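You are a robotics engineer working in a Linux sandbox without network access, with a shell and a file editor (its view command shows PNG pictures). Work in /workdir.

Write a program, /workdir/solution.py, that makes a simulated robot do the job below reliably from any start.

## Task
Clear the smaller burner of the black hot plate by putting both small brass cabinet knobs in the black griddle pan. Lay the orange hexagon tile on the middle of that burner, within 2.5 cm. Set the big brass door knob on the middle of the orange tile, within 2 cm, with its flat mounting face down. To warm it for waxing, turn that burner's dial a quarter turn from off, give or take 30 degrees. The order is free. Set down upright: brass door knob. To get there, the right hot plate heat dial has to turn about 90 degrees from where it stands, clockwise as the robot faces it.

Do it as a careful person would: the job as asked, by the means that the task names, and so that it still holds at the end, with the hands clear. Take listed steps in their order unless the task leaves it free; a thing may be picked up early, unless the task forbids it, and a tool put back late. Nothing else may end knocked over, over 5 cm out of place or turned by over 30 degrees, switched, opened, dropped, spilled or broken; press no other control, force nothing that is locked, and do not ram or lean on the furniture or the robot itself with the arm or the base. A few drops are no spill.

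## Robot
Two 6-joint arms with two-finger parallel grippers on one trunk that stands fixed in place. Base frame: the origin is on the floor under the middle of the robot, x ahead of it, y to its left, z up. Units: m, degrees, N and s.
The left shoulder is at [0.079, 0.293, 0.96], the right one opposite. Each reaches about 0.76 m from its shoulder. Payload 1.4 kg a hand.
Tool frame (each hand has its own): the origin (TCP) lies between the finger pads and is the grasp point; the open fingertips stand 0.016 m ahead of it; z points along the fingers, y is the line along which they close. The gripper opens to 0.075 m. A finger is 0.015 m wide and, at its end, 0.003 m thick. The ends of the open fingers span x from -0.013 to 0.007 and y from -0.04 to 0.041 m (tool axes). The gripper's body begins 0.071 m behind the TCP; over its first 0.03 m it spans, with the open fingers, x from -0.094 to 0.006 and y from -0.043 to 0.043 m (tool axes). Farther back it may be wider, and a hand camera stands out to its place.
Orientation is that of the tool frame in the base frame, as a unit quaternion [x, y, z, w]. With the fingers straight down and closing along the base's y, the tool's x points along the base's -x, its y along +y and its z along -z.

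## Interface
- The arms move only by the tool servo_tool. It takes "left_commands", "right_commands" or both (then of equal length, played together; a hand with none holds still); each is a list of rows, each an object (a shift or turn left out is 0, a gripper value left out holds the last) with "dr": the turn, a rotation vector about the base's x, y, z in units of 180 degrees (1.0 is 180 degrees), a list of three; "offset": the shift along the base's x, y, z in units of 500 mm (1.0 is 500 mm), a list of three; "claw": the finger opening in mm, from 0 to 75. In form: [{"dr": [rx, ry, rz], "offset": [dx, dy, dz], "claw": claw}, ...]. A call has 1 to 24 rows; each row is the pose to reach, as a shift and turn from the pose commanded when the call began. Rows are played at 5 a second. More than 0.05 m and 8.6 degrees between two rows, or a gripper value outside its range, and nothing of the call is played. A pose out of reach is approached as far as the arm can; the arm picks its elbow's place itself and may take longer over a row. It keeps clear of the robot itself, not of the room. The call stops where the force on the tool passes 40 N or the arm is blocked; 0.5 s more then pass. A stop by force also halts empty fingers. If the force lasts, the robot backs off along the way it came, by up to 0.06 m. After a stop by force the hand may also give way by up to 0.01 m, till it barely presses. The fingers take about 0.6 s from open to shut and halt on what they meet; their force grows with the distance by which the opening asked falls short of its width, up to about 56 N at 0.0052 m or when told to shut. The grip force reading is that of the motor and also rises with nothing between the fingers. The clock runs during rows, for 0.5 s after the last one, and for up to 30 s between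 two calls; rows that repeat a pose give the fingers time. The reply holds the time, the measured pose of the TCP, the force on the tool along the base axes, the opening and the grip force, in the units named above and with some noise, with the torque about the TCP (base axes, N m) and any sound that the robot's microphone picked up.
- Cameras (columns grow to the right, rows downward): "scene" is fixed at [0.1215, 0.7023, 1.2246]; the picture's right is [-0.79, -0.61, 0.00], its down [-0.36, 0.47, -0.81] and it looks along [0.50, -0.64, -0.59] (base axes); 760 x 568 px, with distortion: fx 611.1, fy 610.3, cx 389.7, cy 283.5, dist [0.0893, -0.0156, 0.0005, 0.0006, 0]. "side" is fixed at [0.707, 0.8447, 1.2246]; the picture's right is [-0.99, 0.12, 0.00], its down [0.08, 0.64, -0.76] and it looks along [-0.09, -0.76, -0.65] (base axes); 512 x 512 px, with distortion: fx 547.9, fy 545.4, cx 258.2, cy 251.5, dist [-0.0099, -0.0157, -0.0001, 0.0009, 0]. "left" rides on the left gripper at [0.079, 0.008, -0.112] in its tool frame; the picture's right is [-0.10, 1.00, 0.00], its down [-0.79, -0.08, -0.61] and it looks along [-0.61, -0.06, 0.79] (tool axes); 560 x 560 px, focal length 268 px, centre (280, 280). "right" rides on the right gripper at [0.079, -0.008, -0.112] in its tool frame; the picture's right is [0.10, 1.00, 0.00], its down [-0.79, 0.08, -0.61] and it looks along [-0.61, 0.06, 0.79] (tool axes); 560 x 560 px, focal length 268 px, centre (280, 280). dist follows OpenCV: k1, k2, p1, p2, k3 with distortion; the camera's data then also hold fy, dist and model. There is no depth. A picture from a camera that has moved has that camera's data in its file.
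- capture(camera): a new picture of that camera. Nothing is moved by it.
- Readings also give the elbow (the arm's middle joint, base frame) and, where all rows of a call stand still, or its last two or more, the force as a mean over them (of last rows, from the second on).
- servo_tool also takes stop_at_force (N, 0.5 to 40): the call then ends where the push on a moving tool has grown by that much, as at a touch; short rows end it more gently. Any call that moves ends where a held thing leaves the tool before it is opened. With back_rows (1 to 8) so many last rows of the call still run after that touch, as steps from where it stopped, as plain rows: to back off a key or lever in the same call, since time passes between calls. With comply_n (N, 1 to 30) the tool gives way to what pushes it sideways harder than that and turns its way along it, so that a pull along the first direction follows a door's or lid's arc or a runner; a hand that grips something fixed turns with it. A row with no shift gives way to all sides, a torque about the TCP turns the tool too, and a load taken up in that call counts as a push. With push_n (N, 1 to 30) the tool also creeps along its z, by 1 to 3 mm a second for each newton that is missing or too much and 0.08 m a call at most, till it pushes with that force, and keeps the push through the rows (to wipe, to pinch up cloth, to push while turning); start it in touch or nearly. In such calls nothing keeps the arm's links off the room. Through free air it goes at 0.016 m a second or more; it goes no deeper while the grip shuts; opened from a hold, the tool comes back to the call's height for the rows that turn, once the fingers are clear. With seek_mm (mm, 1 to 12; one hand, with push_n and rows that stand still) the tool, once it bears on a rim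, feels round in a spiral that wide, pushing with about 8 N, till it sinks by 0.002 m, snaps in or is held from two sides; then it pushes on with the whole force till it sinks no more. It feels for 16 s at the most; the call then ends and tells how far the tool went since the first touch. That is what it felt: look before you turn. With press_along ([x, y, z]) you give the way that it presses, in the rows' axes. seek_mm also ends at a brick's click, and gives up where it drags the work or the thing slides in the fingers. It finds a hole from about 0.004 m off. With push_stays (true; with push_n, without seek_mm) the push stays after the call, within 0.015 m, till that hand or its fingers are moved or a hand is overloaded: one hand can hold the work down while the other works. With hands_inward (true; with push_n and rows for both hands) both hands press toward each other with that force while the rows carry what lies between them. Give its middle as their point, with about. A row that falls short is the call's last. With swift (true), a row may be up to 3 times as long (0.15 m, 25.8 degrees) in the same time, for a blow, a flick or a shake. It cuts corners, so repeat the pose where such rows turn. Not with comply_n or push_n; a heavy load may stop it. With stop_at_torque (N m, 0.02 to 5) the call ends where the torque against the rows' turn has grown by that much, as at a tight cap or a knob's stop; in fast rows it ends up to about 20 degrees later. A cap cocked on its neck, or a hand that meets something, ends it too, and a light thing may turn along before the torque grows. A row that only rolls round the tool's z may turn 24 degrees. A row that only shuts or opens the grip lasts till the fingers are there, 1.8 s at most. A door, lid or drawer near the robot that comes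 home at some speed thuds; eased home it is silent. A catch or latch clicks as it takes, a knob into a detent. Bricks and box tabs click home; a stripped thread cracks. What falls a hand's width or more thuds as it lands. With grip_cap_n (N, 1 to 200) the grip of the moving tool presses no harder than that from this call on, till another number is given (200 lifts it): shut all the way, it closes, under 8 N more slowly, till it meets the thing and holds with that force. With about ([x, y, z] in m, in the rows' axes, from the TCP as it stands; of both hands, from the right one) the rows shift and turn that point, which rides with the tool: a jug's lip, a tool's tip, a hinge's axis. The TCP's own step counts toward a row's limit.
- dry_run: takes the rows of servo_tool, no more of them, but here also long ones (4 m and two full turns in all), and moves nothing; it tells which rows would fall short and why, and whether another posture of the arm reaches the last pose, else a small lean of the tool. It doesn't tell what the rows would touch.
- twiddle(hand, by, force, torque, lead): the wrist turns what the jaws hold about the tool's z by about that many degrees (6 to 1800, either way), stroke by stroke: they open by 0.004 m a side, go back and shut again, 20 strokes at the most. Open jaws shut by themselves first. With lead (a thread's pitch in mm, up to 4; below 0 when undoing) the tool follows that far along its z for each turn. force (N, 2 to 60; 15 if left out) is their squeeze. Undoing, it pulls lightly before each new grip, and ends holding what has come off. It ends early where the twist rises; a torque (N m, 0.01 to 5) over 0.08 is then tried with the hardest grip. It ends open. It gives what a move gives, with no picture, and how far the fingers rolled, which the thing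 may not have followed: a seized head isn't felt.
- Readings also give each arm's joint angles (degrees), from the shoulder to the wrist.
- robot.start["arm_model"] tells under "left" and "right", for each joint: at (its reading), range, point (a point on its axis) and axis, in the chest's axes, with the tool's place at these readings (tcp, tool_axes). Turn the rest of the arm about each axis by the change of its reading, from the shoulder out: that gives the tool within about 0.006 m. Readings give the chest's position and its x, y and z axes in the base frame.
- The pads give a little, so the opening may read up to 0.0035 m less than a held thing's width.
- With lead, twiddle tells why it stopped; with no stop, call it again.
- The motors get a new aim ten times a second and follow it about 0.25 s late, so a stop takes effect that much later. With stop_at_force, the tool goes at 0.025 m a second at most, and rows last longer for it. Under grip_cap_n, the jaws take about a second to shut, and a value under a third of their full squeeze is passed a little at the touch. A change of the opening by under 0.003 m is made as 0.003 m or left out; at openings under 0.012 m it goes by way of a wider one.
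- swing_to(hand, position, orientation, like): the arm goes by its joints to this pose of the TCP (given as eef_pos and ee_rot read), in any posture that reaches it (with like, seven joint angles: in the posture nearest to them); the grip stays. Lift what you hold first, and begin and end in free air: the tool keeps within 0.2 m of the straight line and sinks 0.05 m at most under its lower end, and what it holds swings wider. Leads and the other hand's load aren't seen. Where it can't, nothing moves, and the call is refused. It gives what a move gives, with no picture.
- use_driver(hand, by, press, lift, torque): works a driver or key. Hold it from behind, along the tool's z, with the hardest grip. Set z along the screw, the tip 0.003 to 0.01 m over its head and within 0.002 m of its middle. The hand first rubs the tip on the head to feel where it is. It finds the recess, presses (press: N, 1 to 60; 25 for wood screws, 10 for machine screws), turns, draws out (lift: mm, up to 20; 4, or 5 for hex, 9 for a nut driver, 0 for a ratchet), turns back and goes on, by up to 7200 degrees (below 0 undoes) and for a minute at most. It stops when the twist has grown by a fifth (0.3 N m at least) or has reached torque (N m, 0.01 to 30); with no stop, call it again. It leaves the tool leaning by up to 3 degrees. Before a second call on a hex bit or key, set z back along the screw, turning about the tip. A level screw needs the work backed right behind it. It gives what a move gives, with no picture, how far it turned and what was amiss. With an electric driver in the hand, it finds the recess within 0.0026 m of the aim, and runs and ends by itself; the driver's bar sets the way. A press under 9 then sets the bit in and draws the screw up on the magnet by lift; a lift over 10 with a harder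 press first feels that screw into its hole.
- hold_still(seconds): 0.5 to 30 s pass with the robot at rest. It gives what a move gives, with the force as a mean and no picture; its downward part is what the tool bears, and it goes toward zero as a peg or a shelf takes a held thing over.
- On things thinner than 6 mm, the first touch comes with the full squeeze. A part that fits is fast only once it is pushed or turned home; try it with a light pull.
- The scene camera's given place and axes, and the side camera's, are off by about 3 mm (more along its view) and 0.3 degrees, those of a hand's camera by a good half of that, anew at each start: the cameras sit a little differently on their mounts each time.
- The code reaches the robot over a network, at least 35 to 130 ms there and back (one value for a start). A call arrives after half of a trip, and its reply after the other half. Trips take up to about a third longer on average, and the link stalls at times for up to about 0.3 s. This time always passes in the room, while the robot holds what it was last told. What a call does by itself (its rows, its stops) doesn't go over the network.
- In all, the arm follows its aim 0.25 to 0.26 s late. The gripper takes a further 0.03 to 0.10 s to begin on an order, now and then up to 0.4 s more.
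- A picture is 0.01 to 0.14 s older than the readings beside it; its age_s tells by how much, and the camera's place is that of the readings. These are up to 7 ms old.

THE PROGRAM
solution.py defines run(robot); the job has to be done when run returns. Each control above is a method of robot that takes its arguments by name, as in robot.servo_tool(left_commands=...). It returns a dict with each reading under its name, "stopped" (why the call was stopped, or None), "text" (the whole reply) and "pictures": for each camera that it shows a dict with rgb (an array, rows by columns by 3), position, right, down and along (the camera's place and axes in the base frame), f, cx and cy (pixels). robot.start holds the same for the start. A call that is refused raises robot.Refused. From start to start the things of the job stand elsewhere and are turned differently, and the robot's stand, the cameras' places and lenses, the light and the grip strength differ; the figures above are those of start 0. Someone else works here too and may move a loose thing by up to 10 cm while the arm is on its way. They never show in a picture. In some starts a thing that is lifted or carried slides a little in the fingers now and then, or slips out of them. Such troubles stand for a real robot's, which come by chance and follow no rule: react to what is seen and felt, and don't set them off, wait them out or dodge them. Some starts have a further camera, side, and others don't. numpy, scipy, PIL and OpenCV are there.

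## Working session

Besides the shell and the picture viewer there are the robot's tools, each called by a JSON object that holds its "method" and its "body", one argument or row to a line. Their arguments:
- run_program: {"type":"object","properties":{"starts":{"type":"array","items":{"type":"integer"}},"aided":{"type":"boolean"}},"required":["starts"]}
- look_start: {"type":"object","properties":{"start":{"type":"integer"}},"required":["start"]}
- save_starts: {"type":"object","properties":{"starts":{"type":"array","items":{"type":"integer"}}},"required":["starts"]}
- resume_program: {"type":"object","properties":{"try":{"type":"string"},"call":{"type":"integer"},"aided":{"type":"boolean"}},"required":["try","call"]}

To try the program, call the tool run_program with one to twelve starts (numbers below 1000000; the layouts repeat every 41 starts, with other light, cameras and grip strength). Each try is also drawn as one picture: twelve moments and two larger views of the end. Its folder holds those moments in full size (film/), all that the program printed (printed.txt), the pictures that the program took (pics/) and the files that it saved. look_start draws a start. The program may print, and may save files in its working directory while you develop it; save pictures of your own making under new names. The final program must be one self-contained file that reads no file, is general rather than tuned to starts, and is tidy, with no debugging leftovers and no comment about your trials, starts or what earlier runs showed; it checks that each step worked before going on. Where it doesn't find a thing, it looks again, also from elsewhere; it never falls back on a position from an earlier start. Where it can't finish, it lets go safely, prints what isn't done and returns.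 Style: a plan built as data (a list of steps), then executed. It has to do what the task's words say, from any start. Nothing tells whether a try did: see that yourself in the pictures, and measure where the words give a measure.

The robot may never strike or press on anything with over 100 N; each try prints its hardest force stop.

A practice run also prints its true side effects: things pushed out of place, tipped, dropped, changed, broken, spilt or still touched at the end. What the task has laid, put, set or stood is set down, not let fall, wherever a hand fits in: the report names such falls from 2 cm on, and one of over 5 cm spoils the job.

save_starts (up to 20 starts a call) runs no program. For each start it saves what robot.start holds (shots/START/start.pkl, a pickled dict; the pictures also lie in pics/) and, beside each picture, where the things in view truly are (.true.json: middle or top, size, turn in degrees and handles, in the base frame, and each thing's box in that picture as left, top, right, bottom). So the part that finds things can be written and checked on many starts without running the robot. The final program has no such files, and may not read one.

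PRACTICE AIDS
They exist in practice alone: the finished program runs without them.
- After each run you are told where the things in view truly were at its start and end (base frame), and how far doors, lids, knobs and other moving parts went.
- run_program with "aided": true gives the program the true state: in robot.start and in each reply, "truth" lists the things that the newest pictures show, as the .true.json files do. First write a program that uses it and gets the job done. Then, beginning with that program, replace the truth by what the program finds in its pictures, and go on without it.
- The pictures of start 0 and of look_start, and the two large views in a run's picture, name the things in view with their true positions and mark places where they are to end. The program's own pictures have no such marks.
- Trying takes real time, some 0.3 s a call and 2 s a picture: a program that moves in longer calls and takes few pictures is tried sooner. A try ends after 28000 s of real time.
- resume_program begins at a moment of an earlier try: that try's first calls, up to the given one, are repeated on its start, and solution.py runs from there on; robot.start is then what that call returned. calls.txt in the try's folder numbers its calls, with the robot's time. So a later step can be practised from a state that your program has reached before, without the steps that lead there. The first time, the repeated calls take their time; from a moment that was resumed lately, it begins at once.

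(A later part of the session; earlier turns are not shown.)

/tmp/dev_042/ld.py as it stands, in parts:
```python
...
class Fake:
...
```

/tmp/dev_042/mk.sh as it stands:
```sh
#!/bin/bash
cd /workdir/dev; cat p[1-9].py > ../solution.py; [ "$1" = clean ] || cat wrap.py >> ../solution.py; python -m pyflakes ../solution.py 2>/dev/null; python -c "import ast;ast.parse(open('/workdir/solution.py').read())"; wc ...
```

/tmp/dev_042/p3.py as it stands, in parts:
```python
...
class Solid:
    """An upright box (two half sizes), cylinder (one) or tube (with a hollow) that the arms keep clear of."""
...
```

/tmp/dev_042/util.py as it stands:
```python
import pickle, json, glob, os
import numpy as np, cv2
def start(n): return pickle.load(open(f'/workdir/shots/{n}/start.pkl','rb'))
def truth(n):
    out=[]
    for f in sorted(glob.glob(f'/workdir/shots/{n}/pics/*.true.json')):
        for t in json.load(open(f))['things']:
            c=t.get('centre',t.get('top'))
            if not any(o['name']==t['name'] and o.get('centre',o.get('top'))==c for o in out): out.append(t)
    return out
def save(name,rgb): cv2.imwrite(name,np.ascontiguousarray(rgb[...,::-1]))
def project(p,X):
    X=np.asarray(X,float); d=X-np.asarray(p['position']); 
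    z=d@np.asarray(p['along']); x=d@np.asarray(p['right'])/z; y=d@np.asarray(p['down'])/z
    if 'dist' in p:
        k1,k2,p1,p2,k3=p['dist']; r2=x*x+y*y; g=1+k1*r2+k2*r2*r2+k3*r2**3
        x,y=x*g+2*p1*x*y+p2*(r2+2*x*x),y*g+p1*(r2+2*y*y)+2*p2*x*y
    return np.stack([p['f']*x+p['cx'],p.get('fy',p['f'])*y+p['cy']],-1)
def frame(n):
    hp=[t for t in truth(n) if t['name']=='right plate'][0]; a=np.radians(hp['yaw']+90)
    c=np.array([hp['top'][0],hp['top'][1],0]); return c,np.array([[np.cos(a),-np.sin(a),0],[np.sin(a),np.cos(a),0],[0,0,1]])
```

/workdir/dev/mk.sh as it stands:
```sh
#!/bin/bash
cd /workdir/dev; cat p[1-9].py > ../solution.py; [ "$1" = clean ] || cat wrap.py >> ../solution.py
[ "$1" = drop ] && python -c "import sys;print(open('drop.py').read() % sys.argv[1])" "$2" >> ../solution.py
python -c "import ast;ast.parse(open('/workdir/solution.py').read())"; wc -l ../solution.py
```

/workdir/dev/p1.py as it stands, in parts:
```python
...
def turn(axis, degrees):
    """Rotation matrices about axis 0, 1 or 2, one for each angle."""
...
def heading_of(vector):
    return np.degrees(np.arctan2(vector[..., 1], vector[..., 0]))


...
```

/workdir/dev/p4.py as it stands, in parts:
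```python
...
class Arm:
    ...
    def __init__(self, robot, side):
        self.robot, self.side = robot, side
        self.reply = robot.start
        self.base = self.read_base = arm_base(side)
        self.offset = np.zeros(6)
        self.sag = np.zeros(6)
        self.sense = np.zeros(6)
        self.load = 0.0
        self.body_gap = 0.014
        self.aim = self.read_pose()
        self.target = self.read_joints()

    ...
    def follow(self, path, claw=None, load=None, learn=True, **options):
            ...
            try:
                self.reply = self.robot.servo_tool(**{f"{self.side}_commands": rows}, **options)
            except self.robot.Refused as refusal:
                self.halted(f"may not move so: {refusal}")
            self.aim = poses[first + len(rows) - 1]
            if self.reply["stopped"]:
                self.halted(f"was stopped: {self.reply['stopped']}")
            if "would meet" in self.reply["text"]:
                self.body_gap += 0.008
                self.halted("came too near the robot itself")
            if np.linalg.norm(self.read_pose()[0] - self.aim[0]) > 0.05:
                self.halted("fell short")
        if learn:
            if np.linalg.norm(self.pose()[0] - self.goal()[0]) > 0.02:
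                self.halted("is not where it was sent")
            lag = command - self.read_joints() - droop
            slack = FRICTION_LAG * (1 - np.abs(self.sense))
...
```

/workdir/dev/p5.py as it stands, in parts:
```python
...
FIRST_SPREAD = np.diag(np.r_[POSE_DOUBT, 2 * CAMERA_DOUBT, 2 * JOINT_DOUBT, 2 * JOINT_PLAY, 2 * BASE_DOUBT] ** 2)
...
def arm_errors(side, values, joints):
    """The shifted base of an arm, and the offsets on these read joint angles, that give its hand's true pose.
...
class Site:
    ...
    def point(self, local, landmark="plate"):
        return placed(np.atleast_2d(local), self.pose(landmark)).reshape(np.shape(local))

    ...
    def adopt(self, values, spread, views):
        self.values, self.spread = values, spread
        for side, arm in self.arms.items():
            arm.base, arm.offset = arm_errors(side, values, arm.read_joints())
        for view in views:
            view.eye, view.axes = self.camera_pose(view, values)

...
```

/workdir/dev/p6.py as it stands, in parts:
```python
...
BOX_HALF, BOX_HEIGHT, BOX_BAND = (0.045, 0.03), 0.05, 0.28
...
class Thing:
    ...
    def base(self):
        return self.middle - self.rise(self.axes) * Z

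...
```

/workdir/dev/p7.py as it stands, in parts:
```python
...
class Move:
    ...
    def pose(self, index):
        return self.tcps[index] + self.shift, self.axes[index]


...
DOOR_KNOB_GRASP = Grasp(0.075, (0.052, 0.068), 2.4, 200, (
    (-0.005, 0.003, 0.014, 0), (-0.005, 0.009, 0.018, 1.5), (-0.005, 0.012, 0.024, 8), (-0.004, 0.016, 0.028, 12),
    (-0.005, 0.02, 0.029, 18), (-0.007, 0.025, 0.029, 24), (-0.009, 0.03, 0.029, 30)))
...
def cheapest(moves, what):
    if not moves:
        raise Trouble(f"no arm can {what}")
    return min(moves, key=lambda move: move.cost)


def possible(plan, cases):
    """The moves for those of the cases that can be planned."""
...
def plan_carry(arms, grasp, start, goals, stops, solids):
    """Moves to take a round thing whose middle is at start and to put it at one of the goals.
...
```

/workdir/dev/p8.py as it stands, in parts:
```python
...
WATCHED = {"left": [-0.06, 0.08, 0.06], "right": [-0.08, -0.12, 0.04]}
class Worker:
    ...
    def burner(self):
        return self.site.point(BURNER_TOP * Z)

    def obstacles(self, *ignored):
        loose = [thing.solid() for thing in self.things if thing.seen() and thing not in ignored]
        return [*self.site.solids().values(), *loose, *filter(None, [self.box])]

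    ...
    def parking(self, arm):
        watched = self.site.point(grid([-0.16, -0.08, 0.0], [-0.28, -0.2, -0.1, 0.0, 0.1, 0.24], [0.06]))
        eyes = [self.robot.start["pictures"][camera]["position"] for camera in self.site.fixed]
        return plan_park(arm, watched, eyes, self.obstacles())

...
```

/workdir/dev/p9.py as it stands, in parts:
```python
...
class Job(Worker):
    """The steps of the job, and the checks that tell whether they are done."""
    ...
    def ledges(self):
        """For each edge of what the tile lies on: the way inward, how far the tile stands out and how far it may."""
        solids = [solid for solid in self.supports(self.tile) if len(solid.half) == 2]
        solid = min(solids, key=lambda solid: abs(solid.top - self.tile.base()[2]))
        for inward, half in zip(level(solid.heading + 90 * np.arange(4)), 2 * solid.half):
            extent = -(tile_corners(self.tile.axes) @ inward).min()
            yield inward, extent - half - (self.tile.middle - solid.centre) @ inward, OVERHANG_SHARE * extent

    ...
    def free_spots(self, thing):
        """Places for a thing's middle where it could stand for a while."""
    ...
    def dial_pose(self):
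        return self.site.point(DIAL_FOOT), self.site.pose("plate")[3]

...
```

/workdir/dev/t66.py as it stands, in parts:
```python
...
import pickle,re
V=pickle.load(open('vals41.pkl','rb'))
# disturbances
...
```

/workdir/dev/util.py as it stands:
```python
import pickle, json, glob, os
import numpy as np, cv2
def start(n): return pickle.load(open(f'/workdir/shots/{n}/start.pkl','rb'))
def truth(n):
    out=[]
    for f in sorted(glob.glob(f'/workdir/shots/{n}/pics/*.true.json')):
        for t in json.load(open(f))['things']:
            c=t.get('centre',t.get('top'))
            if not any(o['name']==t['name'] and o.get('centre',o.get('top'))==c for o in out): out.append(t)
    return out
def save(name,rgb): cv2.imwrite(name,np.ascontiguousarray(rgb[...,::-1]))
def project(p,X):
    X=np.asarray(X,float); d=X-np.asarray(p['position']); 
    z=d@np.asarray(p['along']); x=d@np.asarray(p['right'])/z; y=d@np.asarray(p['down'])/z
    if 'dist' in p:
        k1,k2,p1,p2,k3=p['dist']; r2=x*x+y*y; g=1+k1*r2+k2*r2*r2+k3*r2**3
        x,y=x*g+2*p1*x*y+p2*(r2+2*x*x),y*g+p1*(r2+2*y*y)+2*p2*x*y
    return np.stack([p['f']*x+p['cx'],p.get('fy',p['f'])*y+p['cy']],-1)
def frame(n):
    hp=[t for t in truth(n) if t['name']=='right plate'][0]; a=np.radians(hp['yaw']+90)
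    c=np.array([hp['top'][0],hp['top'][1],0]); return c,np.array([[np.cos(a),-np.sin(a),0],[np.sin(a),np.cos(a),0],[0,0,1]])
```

```bash
cd /workdir/dev; cat ld.py | head -30; cat > t73.py <<'E'
from ld import *
import pickle,sys
V=pickle.load(open('vals41.pkl','rb'))
done=set()
for n in range(41):
    c,R=frame(n); key=tuple(np.round(c[:2],2))+(round(R[0,0],1),)
    if c[1]<.06 and R[0,0]>.9 and c[0]>.56 or (key in done and c[1]<.16): continue
    done.add(key); out=[]
    for gap in (.014,.018,.022):
        j=Job(Fake(n)); S=j.site; S.adopt(V[n],FIRST_SPREAD,[])
        for a in j.arms: a.base,a.offset=arm_errors(a.side,V[n],np.array([0,100,60,-30,0,0.])); a.body_gap=gap
        t=j.tile; t.middle=S.point([-.14,-.235,.0535]); t.axes=turn(2,S.pose('plate')[3]); j.box=Solid(t.middle.copy(),BOX_HALF,t.base()[2],S.pose('plate')[3])
        j.door_knob.middle=S.point([-.02,-.25,.032]); j.door_knob.axes=np.eye(3)
        res=[]
        for inward,overhang,most in j.ledges():
            for m in possible(plan_draw,[(j.arms,t,inward,most-overhang,most,j.burner(),j.obstacles(t))]):
                d=replace(t,middle=t.middle-(most-overhang)*inward)
                s=cheapest(possible(plan_scoop,[(a,d,inward,most,j.burner(),j.obstacles(t)) for a in j.arms]),'')
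                A=s.axes[-1]; res.append((m.cost,'in%d c%.1f %s s%.1f t%d p%d'%(heading_of(inward)-S.pose('plate')[3],m.cost,s.arm.side[0],s.cost,heading_of(A[:,2])-heading_of(inward),round(-np.degrees(np.arcsin(A[2,2]))))))
        res.sort(); out.append(' / '.join(r[1] for r in res[:2]))
    print(n,(c[:2]*1e3).round(),*out,sep='\n    ')
E
OMP_NUM_THREADS=1 python t73.py
```

```text
import glob,os
exec(''.join(open(f'/workdir/dev/p{k}.py').read() for k in range(1,10) if os.path.exists(f'/workdir/dev/p{k}.py')))
from util import start,truth,frame,save
import time,sys
np.set_printoptions(precision=1,suppress=True,linewidth=220)
class Fake:
    def __init__(s,n,side=True):
        s.start=start(n)
        if not side: s.start['pictures'].pop('side',0)
    def capture(s,camera): return s.start
def show(site,v,k=1.0,extra=None):
    im=cv2.resize((255*(v.rgb/255.)**.6*(.6+.4*v.free[...,None])).astype(np.uint8),None,fx=k,fy=k,interpolation=cv2.INTER_CUBIC)
    P=site.tracer([v])(v,site.values[None])[0,:,:2]
    for u in P[v.sample(v.free,P)>0]: cv2.circle(im,tuple(((u+.5)*k).astype(int)),1,(0,255,0),-1)
    if extra is not None:
        for u in v.pixels(extra): cv2.circle(im,tuple(((u+.5)*k).astype(int)),1,(255,0,255),-1)
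    return im[::-1,::-1] if v.camera in SIDES else im
def mont(ims,cols,h=400,name='c1.png'):
    ims=[cv2.resize(i,(int(i.shape[1]*h/i.shape[0]),h),interpolation=cv2.INTER_AREA) for i in ims]
    rows=[np.hstack(ims[i:i+cols]) for i in range(0,len(ims),cols)]; W=max(r.shape[1] for r in rows)
    save(name,np.vstack([np.pad(r,((0,0),(0,W-r.shape[1]),(0,0))) for r in rows]))
_view=Site.view
def _v(s,camera,reply=None):
    if reply is None: return _view(s,camera)
    r=s.robot
    class C: capture=staticmethod(lambda camera:reply)
    s.robot=C; v=_view(s,camera); s.robot=r; return v
Site.view=_v
1
    [513. 251.]
    in-90 c7.6 l s0.8 t7 p27 / in0 c17.2 r s9.2 t0 p24
    in-90 c7.6 l s0.8 t7 p27 / in0 c17.2 r s9.2 t0 p24
    in-90 c7.6 l s0.8 t7 p27 / in0 c17.7 r s9.6 t0 p24
3
    [640. 115.]
    in0 c2.5 l s1.1 t-37 p27 / in-89 c3.7 l s0.8 t22 p27
    in0 c2.6 l s1.2 t-37 p27 / in-89 c3.7 l s0.8 t22 p27
    in0 c2.8 l s1.4 t-45 p27 / in-89 c3.7 l s0.8 t22 p27
9
    [540. 115.]
    in-89 c3.5 l s0.2 t7 p21 / in0 c3.9 l s2.6 t-45 p36
    in-89 c3.5 l s0.2 t7 p21 / in0 c4.7 l s3.4 t-45 p39
    in-89 c3.5 l s0.2 t7 p21 / in0 c5.4 r s4.1 t-45 p42
12
    [590. 165.]
    in0 c2.7 l s1.4 t-37 p27 / in-89 c4.6 l s0.3 t15 p21
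    in0 c2.7 l s1.4 t-37 p27 / in-89 c4.6 l s0.3 t15 p21
    in0 c2.7 l s1.4 t-37 p27 / in-89 c4.6 l s0.3 t15 p21
13
    [590.  65.]
    in0 c2.0 r s0.6 t-22 p24 / in-89 c3.9 l s1.0 t15 p30
    in0 c2.1 r s0.7 t-30 p24 / in-89 c3.9 l s1.0 t15 p30
    in0 c2.3 r s1.0 t-22 p27 / in-89 c3.9 l s1.0 t15 p30
20
    [690.  65.]
    in0 c10.8 r s9.0 t-15 p18
    in0 c10.8 r s9.0 t-15 p18
    in0 c10.8 r s9.0 t-15 p18
24
    [590. 165.]
    in0 c3.2 l s1.9 t-30 p33 / in-89 c4.7 l s1.0 t15 p24
    in0 c3.4 l s2.1 t-37 p33 / in-89 c4.7 l s1.0 t15 p24
    in0 c3.4 l s2.1 t-37 p33 / in-89 c4.7 l s1.0 t15 p24
28
    [ 463. -442.]
    in0 c2.4 r s1.1 t-45 p18 / in-89 c6.2 r s3.3 t45 p36
    in0 c2.4 r s1.1 t-45 p18 / in-89 c6.2 r s3.3 t45 p36
    in0 c2.4 r s1.1 t-45 p18 / in-89 c6.2 r s3.3 t45 p36
34
    [540. -85.]
    in0 c2.0 r s0.7 t37 p18 / in-89 c6.1 r s3.2 t44 p36
    in0 c2.0 r s0.7 t37 p18 / in-89 c6.1 r s3.2 t44 p36
    in0 c2.0 r s0.7 t37 p18 / in-89 c6.1 r s3.2 t44 p36
36
    [ 534. -442.]
    in0 c2.0 r s0.7 t-37 p18 / in-90 c6.1 r s3.2 t45 p36
    in0 c2.0 r s0.7 t-37 p18 / in-90 c6.1 r s3.2 t45 p36
    in0 c2.0 r s0.7 t-37 p18 / in-90 c6.1 r s3.2 t45 p36
39
    [590. 165.]
    in0 c2.4 l s1.1 t-30 p27 / in-90 c4.5 l s0.3 t15 p21
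    in0 c2.7 l s1.4 t-30 p30 / in-90 c4.5 l s0.3 t15 p21
    in0 c2.7 l s1.4 t-30 p30 / in-90 c4.5 l s0.3 t15 p21
```

```bash
cd /workdir/dev; cat > t74.py <<'E'
from ld import *
import pickle,sys
V=pickle.load(open('vals41.pkl','rb'))
done=set()
for n in range(41):
    c,R=frame(n); key=tuple(np.round(c[:2],2))+(round(R[0,0],1),)
    if key in done: continue
    done.add(key); out=[]
    for gap in (.014,.018):
        j=Job(Fake(n)); S=j.site; S.adopt(V[n],FIRST_SPREAD,[])
        for a in j.arms: a.base,a.offset=arm_errors(a.side,V[n],np.array([0,100,60,-30,0,0.])); a.body_gap=gap
        t=j.tile; t.middle=S.point([0,0,.0785]); t.axes=turn(2,S.pose('plate')[3]); j.box=Solid(S.point([-.14,-.235,0]),BOX_HALF,.49,S.pose('plate')[3])
        k=j.door_knob; k.middle=S.point([-.02,-.25,.032]); k.axes=np.eye(3)
        r=[m.cost for m in possible(plan_turn,[(j.arms,*j.dial_pose(),90,j.obstacles())])]
        r+=[j.parking(a).cost for a in j.arms]
        r+=[sum(m.cost for m in possible(plan_lookout,[(a,S.point(WATCHED[a.side]),j.obstacles())])) for a in j.arms]
        a,b,_=plan_carry(j.arms,DOOR_KNOB_GRASP,k.middle,[t.middle+.035*Z],j.free_spots(k),j.obstacles(k)); r+=[a.cost,b.cost]
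        out.append(np.array(r))
    print(n,(c[:2]*1e3).round(),out[0],'change',out[1]-out[0])
E
OMP_NUM_THREADS=1 python t74.py
```

```text
0 [640.  15.] [4.3 0.9 0.1 0.  0.  0.6 0.9] change [0. 0. 0. 0. 0. 0. 0.]Traceback (most recent call last):
  File "/workdir/dev/t74.py", line 17, in <module>
    a,b,_=plan_carry(j.arms,DOOR_KNOB_GRASP,k.middle,[t.middle+.035*Z],j.free_spots(k),j.obstacles(k)); r+=[a.cost,b.cost]
          ~~~~~~~~~~^^^^^^^^^^^^^^^^^^^^^^^^^^^^^^^^^^^^^^^^^^^^^^^^^^^^^^^^^^^^^^^^^^^^^^^^^^^^^^^^^^
  File "<string>", line 1224, in plan_carry
ld.Trouble: no arm can carry it there
```

```bash
cd /workdir/dev; sed -i 's/S.point(\[-.02,-.25,.032\])/S.point([-.03,-.22,.032])/; s/^        a,b,_=plan_carry(\(.*\)); r+=\[a.cost,b.cost\]/        q=possible(plan_carry,[(\1)]); r+=[q[0][0].cost,q[0][1].cost] if q else [99,99]/' t74.py; OMP_NUM_THREADS=1 python t74.py
```

```text
0 [640.  15.] [4.3 0.9 0.1 0.  0.  0.7 0.9] change [0. 0. 0. 0. 0. 0. 0.]
1 [513. 251.] [ 3.1  0.1  0.3  0.   0.  12.8 12.1] change [0. 0. 0. 0. 0. 0. 0.]
2 [590. -35.] [3.7 0.1 0.1 0.  0.  0.  0. ] change [0. 0. 0. 0. 0. 0. 0.]
3 [640. 115.] [2.  0.1 0.1 0.  0.  0.1 0.1] change [0. 0. 0. 0. 0. 0. 0.]
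6 [640. -85.] [1.3 0.1 0.1 0.  0.  0.1 0.1] change [0. 0. 0. 0. 0. 0. 0.]
8 [ 590. -135.] [2.7 0.1 0.1 0.  0.  0.  0. ] change [0. 0. 0. 0. 0. 0. 0.]
9 [540. 115.] [5.3 0.1 0.1 0.  0.  0.1 0.1] change [0. 0. 0. 0. 0. 0. 0.]
10 [590.  15.] [4.7 0.1 0.1 0.  0.  0.1 0.1] change [0. 0. 0. 0. 0. 0. 0.]
12 [590. 165.] [2.  0.1 0.1 0.  0.  2.  1.1] change [0. 0. 0. 0. 0. 0. 0.]
13 [590.  65.] [2.4 0.2 0.1 0.  0.  0.3 0.2] change [0.4 0.  0.  0.  0.  0.  0. ]
18 [640. -35.] [1.  0.1 0.1 0.  0.  0.3 0.2] change [1. 0. 0. 0. 0. 0. 0.]
20 [690.  65.] [4.3 0.1 0.1 0.  0.  4.6 4.4] change [0. 0. 0. 0. 0. 0. 0.]
28 [ 463. -442.] [4.3 0.1 0.1 1.  0.  0.  0. ] change [0.  0.  0.  0.  0.2 0.  0. ]
34 [540. -85.] [4.7 0.1 0.1 0.  0.  0.  0. ] change [0.5 0.  0.  0.  0.  0.  0. ]
36 [ 534. -442.] [4.3 0.1 0.1 1.2 0.  0.  0. ] change [0. 0. 0. 0. 0. 0. 0.]
```

```bash
cd /workdir/dev; sed -i 's/self.body_gap = 0.014/self.body_gap = 0.018/; s/self.body_gap += 0.008/self.body_gap += 0.005/' p4.py; ./mk.sh clean; diff keep_067.py ../solution.py; cp ../solution.py keep_072.py
```

```text
1963 ../solution.py
438c438
<         self.body_gap = 0.014
---
>         self.body_gap = 0.018
538c538
<                 self.body_gap += 0.008
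---
>                 self.body_gap += 0.005
```

{"method": "run_program", "body": {
  "starts": [312,313,314,315,316,317,318,319,320,321,322,352]
}}

```text
start 312: the program ran to its end; ended at 447 s after 193 calls; force stops 0; side effects: none; picture: runs/072_start312/film.png
truly, at the start (base frame, m): cabinet knob middle [0.59, 0.13, 0.527], turned 180.0 degrees; griddle pan middle [0.686, 0.317, 0.537], turned -30.0 degrees; cabinet knob middle [0.65, 0.15, 0.527], turned 180.0 degrees; hexagon floor tile middle [0.5, -0.12, 0.493], turned 180.0 degrees; right plate top [0.64, 0.115, 0.515], turned -90.0 degrees; brass door knob middle [0.623, -0.15, 0.472], turned 165.0 degrees; right hot plate heat dial middle [0.499, 0.115, 0.479], turned to 210.0 degrees (shut 210.0, open 0.0); soda cup middle [0.53, -0.375, 0.815], turned 180.0 degrees; finish nail box middle [0.5, -0.12, 0.465], turned 180.0 degrees; takeout box middle [0.7, -0.41, 0.77], turned -90.0 degrees; microwave door middle [0.448, -0.514, 0.591], turned to 0.0 degrees (shut 0.0, open 100.0); left hot plate heat dial middle [0.499, 0.365, 0.479], turned to 210.0 degrees (shut 210.0, open 0.0)
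truly, at the end (base frame, m): cabinet knob middle [0.623, 0.387, 0.532], turned -148.0 degrees; griddle pan middle [0.686, 0.317, 0.537], turned -30.0 degrees; cabinet knob middle [0.623, 0.318, 0.532], turned -163.0 degrees; hexagon floor tile middle [0.649, 0.115, 0.518], turned -153.0 degrees; right plate top [0.64, 0.115, 0.515], turned -90.0 degrees; brass door knob middle [0.647, 0.115, 0.554], turned -117.0 degrees; right hot plate heat dial middle [0.498, 0.115, 0.479], turned to 122.2 degrees (shut 210.0, open 0.0); soda cup middle [0.53, -0.375, 0.815], turned 180.0 degrees; microwave door middle [0.448, -0.514, 0.591], turned to 0.0 degrees (shut 0.0, open 100.0); takeout box middle [0.57, -0.59, 0.76], turned -90.0 degrees
truly, parts that move: right hot plate heat dial turns from 210 (shut) to 0 (open) degrees: 210 at the start, 122.2 to 210 on the way, 122.2 at the end; microwave door turns from 0 (shut) to 100 (open) degrees: 0 at the start, 0 to 0 on the way, 0 at the end; left hot plate heat dial turns from 210 (shut) to 0 (open) degrees: 210 at the start, 210 to 210 on the way, 210 at the end
Next: the work place found
Next: one cabinet knob in the pan
Next: both cabinet knobs in the pan
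Next: the tile drawn over an edge
Next: the tile drawn over an edge
Next: the tile on the burner
Next: the door knob upright on the tile's middle
Trouble: the door knob is no longer where it was
Next: the door knob upright on the tile's middle
Next: the door knob upright on the tile's middle
Next: the dial a quarter turn from off
The job is done.

start 313: the program ran to its end; ended at 341 s after 150 calls; force stops 0; side effects: none; picture: runs/072_start313/film.png
truly, at the start (base frame, m): cabinet knob middle [0.54, 0.08, 0.527], turned 180.0 degrees; griddle pan middle [0.636, 0.267, 0.537], turned -30.0 degrees; cabinet knob middle [0.6, 0.1, 0.527], turned 180.0 degrees; hexagon floor tile middle [0.45, -0.17, 0.493], turned 180.0 degrees; right plate top [0.59, 0.065, 0.515], turned -90.0 degrees; brass door knob middle [0.586, -0.213, 0.472], turned 125.0 degrees; right hot plate heat dial middle [0.449, 0.065, 0.479], turned to 210.0 degrees (shut 210.0, open 0.0); soda cup middle [0.48, -0.425, 0.815], turned 180.0 degrees; left hot plate heat dial middle [0.449, 0.315, 0.479], turned to 210.0 degrees (shut 210.0, open 0.0); takeout box middle [0.65, -0.46, 0.77], turned -90.0 degrees; finish nail box middle [0.45, -0.17, 0.465], turned 180.0 degrees; hot plate middle [0.585, 0.19, 0.477], turned -90.0 degrees; microwave door middle [0.398, -0.564, 0.591], turned to 0.0 degrees (shut 0.0, open 100.0)
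truly, at the end (base frame, m): cabinet knob middle [0.573, 0.336, 0.532], turned -152.0 degrees; griddle pan middle [0.635, 0.267, 0.537], turned -30.0 degrees; cabinet knob middle [0.572, 0.268, 0.532], turned -162.0 degrees; hexagon floor tile middle [0.595, 0.066, 0.518], turned -128.0 degrees; right plate top [0.589, 0.065, 0.515], turned -90.0 degrees; brass door knob middle [0.595, 0.067, 0.554], turned 151.0 degrees; right hot plate heat dial middle [0.448, 0.065, 0.479], turned to 116.9 degrees (shut 210.0, open 0.0); soda cup middle [0.48, -0.425, 0.815], turned 180.0 degrees; microwave door middle [0.398, -0.564, 0.591], turned to 0.0 degrees (shut 0.0, open 100.0); takeout box middle [0.52, -0.64, 0.76], turned -90.0 degrees; takeout box middle [0.65, -0.46, 0.77], turned -90.0 degrees
truly, parts that move: right hot plate heat dial turns from 210 (shut) to 0 (open) degrees: 210 at the start, 116.9 to 210 on the way, 116.9 at the end; left hot plate heat dial turns from 210 (shut) to 0 (open) degrees: 210 at the start, 210 to 210 on the way, 210 at the end; microwave door turns from 0 (shut) to 100 (open) degrees: 0 at the start, 0 to 0 on the way, 0 at the end
Next: the work place found
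Next: one cabinet knob in the pan
Next: both cabinet knobs in the pan
Next: the tile drawn over an edge
Next: the tile on the burner
Next: the door knob upright on the tile's middle
Next: the dial a quarter turn from off
The job is done.

start 314: the program ran to its end; ended at 359 s after 165 calls; force stops 0; side effects: none; picture: runs/072_start314/film.png
truly, at the start (base frame, m): cabinet knob middle [0.59, 0.03, 0.527], turned 180.0 degrees; griddle pan middle [0.686, 0.217, 0.537], turned -30.0 degrees; cabinet knob middle [0.65, 0.05, 0.527], turned 180.0 degrees; hexagon floor tile middle [0.5, -0.22, 0.493], turned 180.0 degrees; right plate top [0.64, 0.015, 0.515], turned -90.0 degrees; brass door knob middle [0.617, -0.213, 0.472], turned 139.0 degrees; right hot plate heat dial middle [0.499, 0.015, 0.479], turned to 210.0 degrees (shut 210.0, open 0.0); soda cup middle [0.53, -0.475, 0.815], turned 180.0 degrees; left hot plate heat dial middle [0.499, 0.265, 0.479], turned to 210.0 degrees (shut 210.0, open 0.0); hot plate middle [0.635, 0.14, 0.477], turned -90.0 degrees; finish nail box middle [0.5, -0.22, 0.465], turned 180.0 degrees
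truly, at the end (base frame, m): cabinet knob middle [0.621, 0.287, 0.532], turned -154.0 degrees; griddle pan middle [0.686, 0.217, 0.537], turned -30.0 degrees; cabinet knob middle [0.622, 0.219, 0.532], turned -166.0 degrees; hexagon floor tile middle [0.645, 0.016, 0.518], turned -127.0 degrees; right plate top [0.64, 0.015, 0.515], turned -90.0 degrees; brass door knob middle [0.647, 0.018, 0.554], turned 143.0 degrees; right hot plate heat dial middle [0.498, 0.015, 0.479], turned to 119.2 degrees (shut 210.0, open 0.0); soda cup middle [0.53, -0.475, 0.815], turned 180.0 degrees
truly, parts that move: right hot plate heat dial turns from 210 (shut) to 0 (open) degrees: 210 at the start, 119.2 to 210 on the way, 119.2 at the end; left hot plate heat dial turns from 210 (shut) to 0 (open) degrees: 210 at the start, 210 to 210 on the way, 210 at the end; microwave door turns from 0 (shut) to 100 (open) degrees: 0 at the start, 0 to 0 on the way, 0 at the end
Next: the work place found
Next: one cabinet knob in the pan
Next: both cabinet knobs in the pan
Next: the tile drawn over an edge
Next: the tile on the burner
Next: the door knob upright on the tile's middle
Next: the dial a quarter turn from off
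Next: the dial a quarter turn from off
The job is done.

start 315: the program ran to its end; ended at 364 s after 166 calls; force stops 0; side effects: none; picture: runs/072_start315/film.png
truly, at the start (base frame, m): cabinet knob middle [0.438, -0.396, 0.527], turned 135.0 degrees; griddle pan middle [0.638, -0.331, 0.537], turned -75.0 degrees; cabinet knob middle [0.495, -0.424, 0.527], turned 135.0 degrees; hexagon floor tile middle [0.198, -0.509, 0.493], turned 135.0 degrees; right plate top [0.463, -0.442, 0.515], turned -135.0 degrees; brass door knob middle [0.252, -0.655, 0.472], turned 119.0 degrees; right hot plate heat dial middle [0.363, -0.342, 0.479], turned to 210.0 degrees (shut 210.0, open 0.0); hot plate middle [0.548, -0.35, 0.477], turned -135.0 degrees; finish nail box middle [0.198, -0.509, 0.465], turned 135.0 degrees; left hot plate heat dial middle [0.54, -0.165, 0.479], turned to 210.0 degrees (shut 210.0, open 0.0)
truly, at the end (base frame, m): cabinet knob middle [0.622, -0.22, 0.532], turned 156.0 degrees; griddle pan middle [0.638, -0.331, 0.537], turned -75.0 degrees; cabinet knob middle [0.596, -0.281, 0.532], turned 159.0 degrees; hexagon floor tile middle [0.468, -0.443, 0.518], turned -168.0 degrees; right plate top [0.463, -0.442, 0.515], turned -135.0 degrees; brass door knob middle [0.469, -0.443, 0.554], turned 162.0 degrees; right hot plate heat dial middle [0.363, -0.342, 0.479], turned to 116.3 degrees (shut 210.0, open 0.0); soda cup middle [0.039, -0.711, 0.815], turned 135.0 degrees
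truly, parts that move: right hot plate heat dial turns from 210 (shut) to 0 (open) degrees: 210 at the start, 116.3 to 210 on the way, 116.3 at the end; left hot plate heat dial turns from 210 (shut) to 0 (open) degrees: 210 at the start, 210 to 210 on the way, 210 at the end; microwave door turns from 0 (shut) to 100 (open) degrees: 0 at the start, 0 to 0 on the way, 0 at the end
Next: the work place found
Next: one cabinet knob in the pan
Next: both cabinet knobs in the pan
Next: the tile drawn over an edge
Next: the tile drawn over an edge
Next: the tile on the burner
Next: the door knob upright on the tile's middle
Next: the dial a quarter turn from off
Next: the dial a quarter turn from off
The job is done.

start 316: the program ran to its end; ended at 322 s after 140 calls; force stops 0; side effects: none; picture: runs/072_start316/film.png
truly, at the start (base frame, m): cabinet knob middle [0.54, -0.02, 0.527], turned 180.0 degrees; griddle pan middle [0.636, 0.167, 0.537], turned -30.0 degrees; cabinet knob middle [0.6, 0.0, 0.527], turned 180.0 degrees; hexagon floor tile middle [0.45, -0.27, 0.493], turned 180.0 degrees; right plate top [0.59, -0.035, 0.515], turned -90.0 degrees; brass door knob middle [0.56, -0.24, 0.472], turned -108.0 degrees; right hot plate heat dial middle [0.449, -0.035, 0.479], turned to 210.0 degrees (shut 210.0, open 0.0); soda cup middle [0.48, -0.525, 0.815], turned 180.0 degrees; left hot plate heat dial middle [0.449, 0.215, 0.479], turned to 210.0 degrees (shut 210.0, open 0.0); hot plate middle [0.585, 0.09, 0.477], turned -90.0 degrees; finish nail box middle [0.45, -0.27, 0.465], turned 180.0 degrees; takeout box middle [0.65, -0.56, 0.77], turned -90.0 degrees
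truly, at the end (base frame, m): cabinet knob middle [0.571, 0.239, 0.532], turned -153.0 degrees; griddle pan middle [0.636, 0.167, 0.537], turned -30.0 degrees; cabinet knob middle [0.57, 0.169, 0.532], turned -167.0 degrees; hexagon floor tile middle [0.595, -0.032, 0.518], turned -123.0 degrees; right plate top [0.59, -0.035, 0.515], turned -90.0 degrees; brass door knob middle [0.595, -0.03, 0.554], turned -88.0 degrees; right hot plate heat dial middle [0.449, -0.035, 0.479], turned to 122.8 degrees (shut 210.0, open 0.0); soda cup middle [0.48, -0.525, 0.815], turned 180.0 degrees
truly, parts that move: right hot plate heat dial turns from 210 (shut) to 0 (open) degrees: 210 at the start, 122.8 to 210 on the way, 122.8 at the end; left hot plate heat dial turns from 210 (shut) to 0 (open) degrees: 210 at the start, 210 to 210 on the way, 210 at the end; microwave door turns from 0 (shut) to 100 (open) degrees: 0 at the start, 0 to 0 on the way, 0 at the end
Next: the work place found
Next: one cabinet knob in the pan
Next: both cabinet knobs in the pan
Next: the tile drawn over an edge
Next: the tile on the burner
Next: the door knob upright on the tile's middle
Next: the dial a quarter turn from off
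The job is done.

start 317: the program ran to its end; ended at 383 s after 159 calls; force stops 0; side effects: none; picture: runs/072_start317/film.png
truly, at the start (base frame, m): cabinet knob middle [0.54, -0.02, 0.527], turned 180.0 degrees; griddle pan middle [0.636, 0.167, 0.537], turned -30.0 degrees; cabinet knob middle [0.6, 0.0, 0.527], turned 180.0 degrees; hexagon floor tile middle [0.45, -0.27, 0.493], turned 180.0 degrees; right plate top [0.59, -0.035, 0.515], turned -90.0 degrees; brass door knob middle [0.567, -0.237, 0.472], turned -16.0 degrees; right hot plate heat dial middle [0.449, -0.035, 0.479], turned to 210.0 degrees (shut 210.0, open 0.0); soda cup middle [0.48, -0.525, 0.815], turned 180.0 degrees; left hot plate heat dial middle [0.449, 0.215, 0.479], turned to 210.0 degrees (shut 210.0, open 0.0); finish nail box middle [0.45, -0.27, 0.465], turned 180.0 degrees; hot plate middle [0.585, 0.09, 0.477], turned -90.0 degrees; takeout box middle [0.65, -0.56, 0.77], turned -90.0 degrees
truly, at the end (base frame, m): cabinet knob middle [0.512, 0.168, 0.532], turned -173.0 degrees; griddle pan middle [0.636, 0.167, 0.537], turned -30.0 degrees; cabinet knob middle [0.572, 0.167, 0.532], turned -166.0 degrees; hexagon floor tile middle [0.594, -0.034, 0.518], turned -114.0 degrees; right plate top [0.59, -0.035, 0.515], turned -90.0 degrees; brass door knob middle [0.594, -0.033, 0.554], turned 4.0 degrees; right hot plate heat dial middle [0.449, -0.035, 0.479], turned to 120.2 degrees (shut 210.0, open 0.0); soda cup middle [0.48, -0.525, 0.815], turned 180.0 degrees
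truly, parts that move: right hot plate heat dial turns from 210 (shut) to 0 (open) degrees: 210 at the start, 120.2 to 210 on the way, 120.2 at the end; left hot plate heat dial turns from 210 (shut) to 0 (open) degrees: 210 at the start, 210 to 210 on the way, 210 at the end; microwave door turns from 0 (shut) to 100 (open) degrees: 0 at the start, 0 to 0 on the way, 0 at the end
Next: the work place found
Next: one cabinet knob in the pan
Trouble: the first cabinet knob is no longer where it was
Next: one cabinet knob in the pan
Next: both cabinet knobs in the pan
Next: the tile drawn over an edge
Next: the tile drawn over an edge
Next: the tile on the burner
Next: the door knob upright on the tile's middle
Next: the dial a quarter turn from off
The job is done.

start 318: the program ran to its end; ended at 318 s after 138 calls; force stops 0; side effects: none; picture: runs/072_start318/film.png
truly, at the start (base frame, m): cabinet knob middle [0.59, -0.07, 0.527], turned 180.0 degrees; griddle pan middle [0.686, 0.117, 0.537], turned -30.0 degrees; cabinet knob middle [0.65, -0.05, 0.527], turned 180.0 degrees; hexagon floor tile middle [0.5, -0.32, 0.493], turned 180.0 degrees; right plate top [0.64, -0.085, 0.515], turned -90.0 degrees; brass door knob middle [0.603, -0.326, 0.472], turned 44.0 degrees; right hot plate heat dial middle [0.499, -0.085, 0.479], turned to 210.0 degrees (shut 210.0, open 0.0); soda cup middle [0.53, -0.575, 0.815], turned 180.0 degrees; finish nail box middle [0.5, -0.32, 0.465], turned 180.0 degrees; left hot plate heat dial middle [0.499, 0.165, 0.479], turned to 210.0 degrees (shut 210.0, open 0.0); takeout box middle [0.7, -0.61, 0.77], turned -90.0 degrees; hot plate middle [0.635, 0.04, 0.477], turned -90.0 degrees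; microwave door middle [0.448, -0.714, 0.591], turned to 0.0 degrees (shut 0.0, open 100.0)
truly, at the end (base frame, m): cabinet knob middle [0.619, 0.188, 0.532], turned -157.0 degrees; griddle pan middle [0.686, 0.117, 0.537], turned -30.0 degrees; cabinet knob middle [0.567, 0.121, 0.532], turned -162.0 degrees; hexagon floor tile middle [0.644, -0.081, 0.518], turned 169.0 degrees; right plate top [0.64, -0.085, 0.515], turned -90.0 degrees; brass door knob middle [0.646, -0.079, 0.554], turned 69.0 degrees; right hot plate heat dial middle [0.499, -0.085, 0.479], turned to 119.6 degrees (shut 210.0, open 0.0); soda cup middle [0.53, -0.575, 0.815], turned 180.0 degrees
truly, parts that move: right hot plate heat dial turns from 210 (shut) to 0 (open) degrees: 210 at the start, 119.6 to 210 on the way, 119.6 at the end; left hot plate heat dial turns from 210 (shut) to 0 (open) degrees: 210 at the start, 210 to 210 on the way, 210 at the end; microwave door turns from 0 (shut) to 100 (open) degrees: 0 at the start, 0 to 0 on the way, 0 at the end
Next: the work place found
Next: one cabinet knob in the pan
Next: both cabinet knobs in the pan
Next: the tile drawn over an edge
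Next: the tile on the burner
Next: the door knob upright on the tile's middle
Next: the dial a quarter turn from off
The job is done.

start 319: the program ran to its end; ended at 344 s after 155 calls; force stops 0; side effects: none; picture: runs/072_start319/film.png
truly, at the start (base frame, m): cabinet knob middle [0.59, 0.03, 0.527], turned 180.0 degrees; griddle pan middle [0.686, 0.217, 0.537], turned -30.0 degrees; cabinet knob middle [0.65, 0.05, 0.527], turned 180.0 degrees; hexagon floor tile middle [0.5, -0.22, 0.493], turned 180.0 degrees; right plate top [0.64, 0.015, 0.515], turned -90.0 degrees; brass door knob middle [0.635, -0.243, 0.472], turned -47.0 degrees; right hot plate heat dial middle [0.499, 0.015, 0.479], turned to 210.0 degrees (shut 210.0, open 0.0); soda cup middle [0.53, -0.475, 0.815], turned 180.0 degrees; finish nail box middle [0.5, -0.22, 0.465], turned 180.0 degrees; takeout box middle [0.7, -0.51, 0.77], turned -90.0 degrees; microwave door middle [0.448, -0.614, 0.591], turned to 0.0 degrees (shut 0.0, open 100.0); left hot plate heat dial middle [0.499, 0.265, 0.479], turned to 210.0 degrees (shut 210.0, open 0.0); takeout box middle [0.57, -0.69, 0.76], turned -90.0 degrees; hot plate middle [0.635, 0.14, 0.477], turned -90.0 degrees
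truly, at the end (base frame, m): cabinet knob middle [0.622, 0.289, 0.532], turned -154.0 degrees; griddle pan middle [0.686, 0.217, 0.537], turned -30.0 degrees; cabinet knob middle [0.623, 0.218, 0.532], turned -166.0 degrees; hexagon floor tile middle [0.646, 0.015, 0.518], turned -121.0 degrees; right plate top [0.64, 0.015, 0.515], turned -90.0 degrees; brass door knob middle [0.646, 0.016, 0.554], turned -39.0 degrees; right hot plate heat dial middle [0.498, 0.015, 0.479], turned to 119.5 degrees (shut 210.0, open 0.0); soda cup middle [0.53, -0.475, 0.815], turned 180.0 degrees
truly, parts that move: right hot plate heat dial turns from 210 (shut) to 0 (open) degrees: 210 at the start, 119.5 to 210 on the way, 119.5 at the end; microwave door turns from 0 (shut) to 100 (open) degrees: 0 at the start, 0 to 0 on the way, 0 at the end; left hot plate heat dial turns from 210 (shut) to 0 (open) degrees: 210 at the start, 210 to 210 on the way, 210 at the end
Next: the work place found
Next: one cabinet knob in the pan
Next: both cabinet knobs in the pan
Next: the tile drawn over an edge
Next: the tile on the burner
Next: the door knob upright on the tile's middle
Next: the dial a quarter turn from off
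Next: the dial a quarter turn from off
The job is done.

start 320: the program ran to its end; ended at 342 s after 149 calls; force stops 0; side effects: none; picture: runs/072_start320/film.png
truly, at the start (base frame, m): cabinet knob middle [0.54, -0.02, 0.527], turned 180.0 degrees; griddle pan middle [0.636, 0.167, 0.537], turned -30.0 degrees; cabinet knob middle [0.6, 0.0, 0.527], turned 180.0 degrees; hexagon floor tile middle [0.45, -0.27, 0.493], turned 180.0 degrees; right plate top [0.59, -0.035, 0.515], turned -90.0 degrees; brass door knob middle [0.574, -0.301, 0.472], turned -42.0 degrees; right hot plate heat dial middle [0.449, -0.035, 0.479], turned to 210.0 degrees (shut 210.0, open 0.0); soda cup middle [0.48, -0.525, 0.815], turned 180.0 degrees; left hot plate heat dial middle [0.449, 0.215, 0.479], turned to 210.0 degrees (shut 210.0, open 0.0); finish nail box middle [0.45, -0.27, 0.465], turned 180.0 degrees; takeout box middle [0.65, -0.56, 0.77], turned -90.0 degrees; hot plate middle [0.585, 0.09, 0.477], turned -90.0 degrees; microwave door middle [0.398, -0.664, 0.591], turned to 0.0 degrees (shut 0.0, open 100.0)
truly, at the end (base frame, m): cabinet knob middle [0.573, 0.238, 0.532], turned -150.0 degrees; griddle pan middle [0.636, 0.167, 0.537], turned -30.0 degrees; cabinet knob middle [0.572, 0.167, 0.532], turned -167.0 degrees; hexagon floor tile middle [0.593, -0.033, 0.518], turned -126.0 degrees; right plate top [0.59, -0.035, 0.515], turned -90.0 degrees; brass door knob middle [0.595, -0.03, 0.554], turned -15.0 degrees; right hot plate heat dial middle [0.448, -0.035, 0.479], turned to 121.0 degrees (shut 210.0, open 0.0); soda cup middle [0.48, -0.525, 0.815], turned 180.0 degrees
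truly, parts that move: right hot plate heat dial turns from 210 (shut) to 0 (open) degrees: 210 at the start, 121 to 210 on the way, 121 at the end; left hot plate heat dial turns from 210 (shut) to 0 (open) degrees: 210 at the start, 210 to 210 on the way, 210 at the end; microwave door turns from 0 (shut) to 100 (open) degrees: 0 at the start, 0 to 0 on the way, 0 at the end
Next: the work place found
Next: one cabinet knob in the pan
Trouble: the second cabinet knob is no longer where it was
Next: one cabinet knob in the pan
Next: both cabinet knobs in the pan
Next: the tile drawn over an edge
Next: the tile on the burner
Next: the door knob upright on the tile's middle
Next: the dial a quarter turn from off
The job is done.

start 321: the program ran to its end; ended at 390 s after 173 calls; force stops 0; side effects: none; picture: runs/072_start321/film.png
truly, at the start (base frame, m): cabinet knob middle [0.49, -0.07, 0.527], turned 180.0 degrees; griddle pan middle [0.586, 0.117, 0.537], turned -30.0 degrees; cabinet knob middle [0.55, -0.05, 0.527], turned 180.0 degrees; hexagon floor tile middle [0.4, -0.32, 0.493], turned 180.0 degrees; right plate top [0.54, -0.085, 0.515], turned -90.0 degrees; brass door knob middle [0.531, -0.352, 0.472], turned -165.0 degrees; right hot plate heat dial middle [0.399, -0.085, 0.479], turned to 210.0 degrees (shut 210.0, open 0.0); soda cup middle [0.43, -0.575, 0.815], turned 180.0 degrees; takeout box middle [0.6, -0.61, 0.77], turned -90.0 degrees; left hot plate heat dial middle [0.399, 0.165, 0.479], turned to 210.0 degrees (shut 210.0, open 0.0); finish nail box middle [0.4, -0.32, 0.465], turned 180.0 degrees; hot plate middle [0.535, 0.04, 0.477], turned -90.0 degrees
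truly, at the end (base frame, m): cabinet knob middle [0.521, 0.19, 0.532], turned -152.0 degrees; griddle pan middle [0.586, 0.117, 0.537], turned -30.0 degrees; cabinet knob middle [0.518, 0.12, 0.532], turned 153.0 degrees; hexagon floor tile middle [0.541, -0.085, 0.518], turned 171.0 degrees; right plate top [0.54, -0.085, 0.515], turned -90.0 degrees; brass door knob middle [0.541, -0.084, 0.554], turned -134.0 degrees; right hot plate heat dial middle [0.399, -0.085, 0.479], turned to 120.2 degrees (shut 210.0, open 0.0); soda cup middle [0.43, -0.575, 0.815], turned 180.0 degrees
truly, parts that move: right hot plate heat dial turns from 210 (shut) to 0 (open) degrees: 210 at the start, 120.2 to 210 on the way, 120.2 at the end; left hot plate heat dial turns from 210 (shut) to 0 (open) degrees: 210 at the start, 210 to 210 on the way, 210 at the end; microwave door turns from 0 (shut) to 100 (open) degrees: 0 at the start, 0 to 0 on the way, 0 at the end
Next: the work place found
Next: one cabinet knob in the pan
Next: both cabinet knobs in the pan
Trouble: the left arm was stopped: stopped in row 5 (left hand): the held thing left the tool; the commanded pose is now the measured one
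Next: both cabinet knobs in the pan
Next: the tile drawn over an edge
Next: the tile on the burner
Next: the door knob upright on the tile's middle
Next: the dial a quarter turn from off
Next: the dial a quarter turn from off
The job is done.

start 322: the program ran to its end; ended at 374 s after 183 calls; force stops 0; side effects: none; picture: runs/072_start322/film.png
truly, at the start (base frame, m): cabinet knob middle [0.59, -0.02, 0.527], turned 180.0 degrees; griddle pan middle [0.686, 0.167, 0.537], turned -30.0 degrees; cabinet knob middle [0.65, 0.0, 0.527], turned 180.0 degrees; hexagon floor tile middle [0.5, -0.27, 0.493], turned 180.0 degrees; right plate top [0.64, -0.035, 0.515], turned -90.0 degrees; brass door knob middle [0.634, -0.237, 0.472], turned 24.0 degrees; right hot plate heat dial middle [0.499, -0.035, 0.479], turned to 210.0 degrees (shut 210.0, open 0.0); left hot plate heat dial middle [0.499, 0.215, 0.479], turned to 210.0 degrees (shut 210.0, open 0.0); soda cup middle [0.53, -0.525, 0.815], turned 180.0 degrees; hot plate middle [0.635, 0.09, 0.477], turned -90.0 degrees; finish nail box middle [0.5, -0.27, 0.465], turned 180.0 degrees
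truly, at the end (base frame, m): cabinet knob middle [0.621, 0.239, 0.532], turned -159.0 degrees; griddle pan middle [0.685, 0.167, 0.537], turned -30.0 degrees; cabinet knob middle [0.623, 0.168, 0.532], turned -172.0 degrees; hexagon floor tile middle [0.643, -0.034, 0.518], turned -122.0 degrees; right plate top [0.64, -0.035, 0.515], turned -90.0 degrees; brass door knob middle [0.644, -0.033, 0.554], turned 57.0 degrees; right hot plate heat dial middle [0.498, -0.035, 0.479], turned to 119.1 degrees (shut 210.0, open 0.0); soda cup middle [0.53, -0.525, 0.815], turned 180.0 degrees
truly, parts that move: right hot plate heat dial turns from 210 (shut) to 0 (open) degrees: 210 at the start, 119.1 to 210 on the way, 119.1 at the end; left hot plate heat dial turns from 210 (shut) to 0 (open) degrees: 210 at the start, 210 to 210 on the way, 210 at the end; microwave door turns from 0 (shut) to 100 (open) degrees: 0 at the start, 0 to 0 on the way, 0 at the end
Next: the work place found
Next: one cabinet knob in the pan
Next: both cabinet knobs in the pan
Next: both cabinet knobs in the pan
Next: the tile drawn over an edge
Next: the tile drawn over an edge
Next: the tile on the burner
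Next: the door knob upright on the tile's middle
Next: the dial a quarter turn from off
The job is done.

start 352: the program ran to its end; ended at 452 s after 193 calls; force stops 0; side effects: none; picture: runs/072_start352/film.png
truly, at the start (base frame, m): cabinet knob middle [0.54, 0.18, 0.527], turned 180.0 degrees; griddle pan middle [0.636, 0.367, 0.537], turned -30.0 degrees; cabinet knob middle [0.6, 0.2, 0.527], turned 180.0 degrees; hexagon floor tile middle [0.45, -0.07, 0.493], turned 180.0 degrees; right plate top [0.59, 0.165, 0.515], turned -90.0 degrees; brass door knob middle [0.573, -0.089, 0.472], turned 151.0 degrees; right hot plate heat dial middle [0.449, 0.165, 0.479], turned to 210.0 degrees (shut 210.0, open 0.0); soda cup middle [0.48, -0.325, 0.815], turned 180.0 degrees; finish nail box middle [0.45, -0.07, 0.465], turned 180.0 degrees; takeout box middle [0.65, -0.36, 0.77], turned -90.0 degrees; left hot plate heat dial middle [0.449, 0.415, 0.479], turned to 210.0 degrees (shut 210.0, open 0.0); microwave door middle [0.398, -0.464, 0.591], turned to 0.0 degrees (shut 0.0, open 100.0); hot plate middle [0.585, 0.29, 0.477], turned -90.0 degrees
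truly, at the end (base frame, m): cabinet knob middle [0.572, 0.439, 0.532], turned -149.0 degrees; griddle pan middle [0.636, 0.367, 0.537], turned -30.0 degrees; cabinet knob middle [0.571, 0.369, 0.532], turned -160.0 degrees; hexagon floor tile middle [0.597, 0.162, 0.518], turned -160.0 degrees; right plate top [0.59, 0.165, 0.515], turned -90.0 degrees; brass door knob middle [0.597, 0.16, 0.554], turned 142.0 degrees; right hot plate heat dial middle [0.449, 0.165, 0.479], turned to 120.2 degrees (shut 210.0, open 0.0); soda cup middle [0.48, -0.325, 0.815], turned 180.0 degrees; takeout box middle [0.52, -0.54, 0.76], turned -90.0 degrees; microwave door middle [0.398, -0.464, 0.591], turned to 0.0 degrees (shut 0.0, open 100.0); takeout box middle [0.65, -0.36, 0.77], turned -90.0 degrees
truly, parts that move: right hot plate heat dial turns from 210 (shut) to 0 (open) degrees: 210 at the start, 120 to 210 on the way, 120.2 at the end; left hot plate heat dial turns from 210 (shut) to 0 (open) degrees: 210 at the start, 210 to 210 on the way, 210 at the end; microwave door turns from 0 (shut) to 100 (open) degrees: 0 at the start, 0 to 0 on the way, 0 at the end
Next: the work place found
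Next: one cabinet knob in the pan
Next: both cabinet knobs in the pan
Next: the tile drawn over an edge
Next: the tile on the burner
Next: the door knob upright on the tile's middle
Trouble: the right arm was stopped: stopped in row 7 (right hand): the held thing left the tool; the commanded pose is now the measured one
Next: the door knob upright on the tile's middle
Trouble: the right arm was stopped: stopped in row 5 (right hand): the held thing left the tool; the commanded pose is now the measured one
Next: the door knob upright on the tile's middle
Next: the dial a quarter turn from off
The job is done.
```

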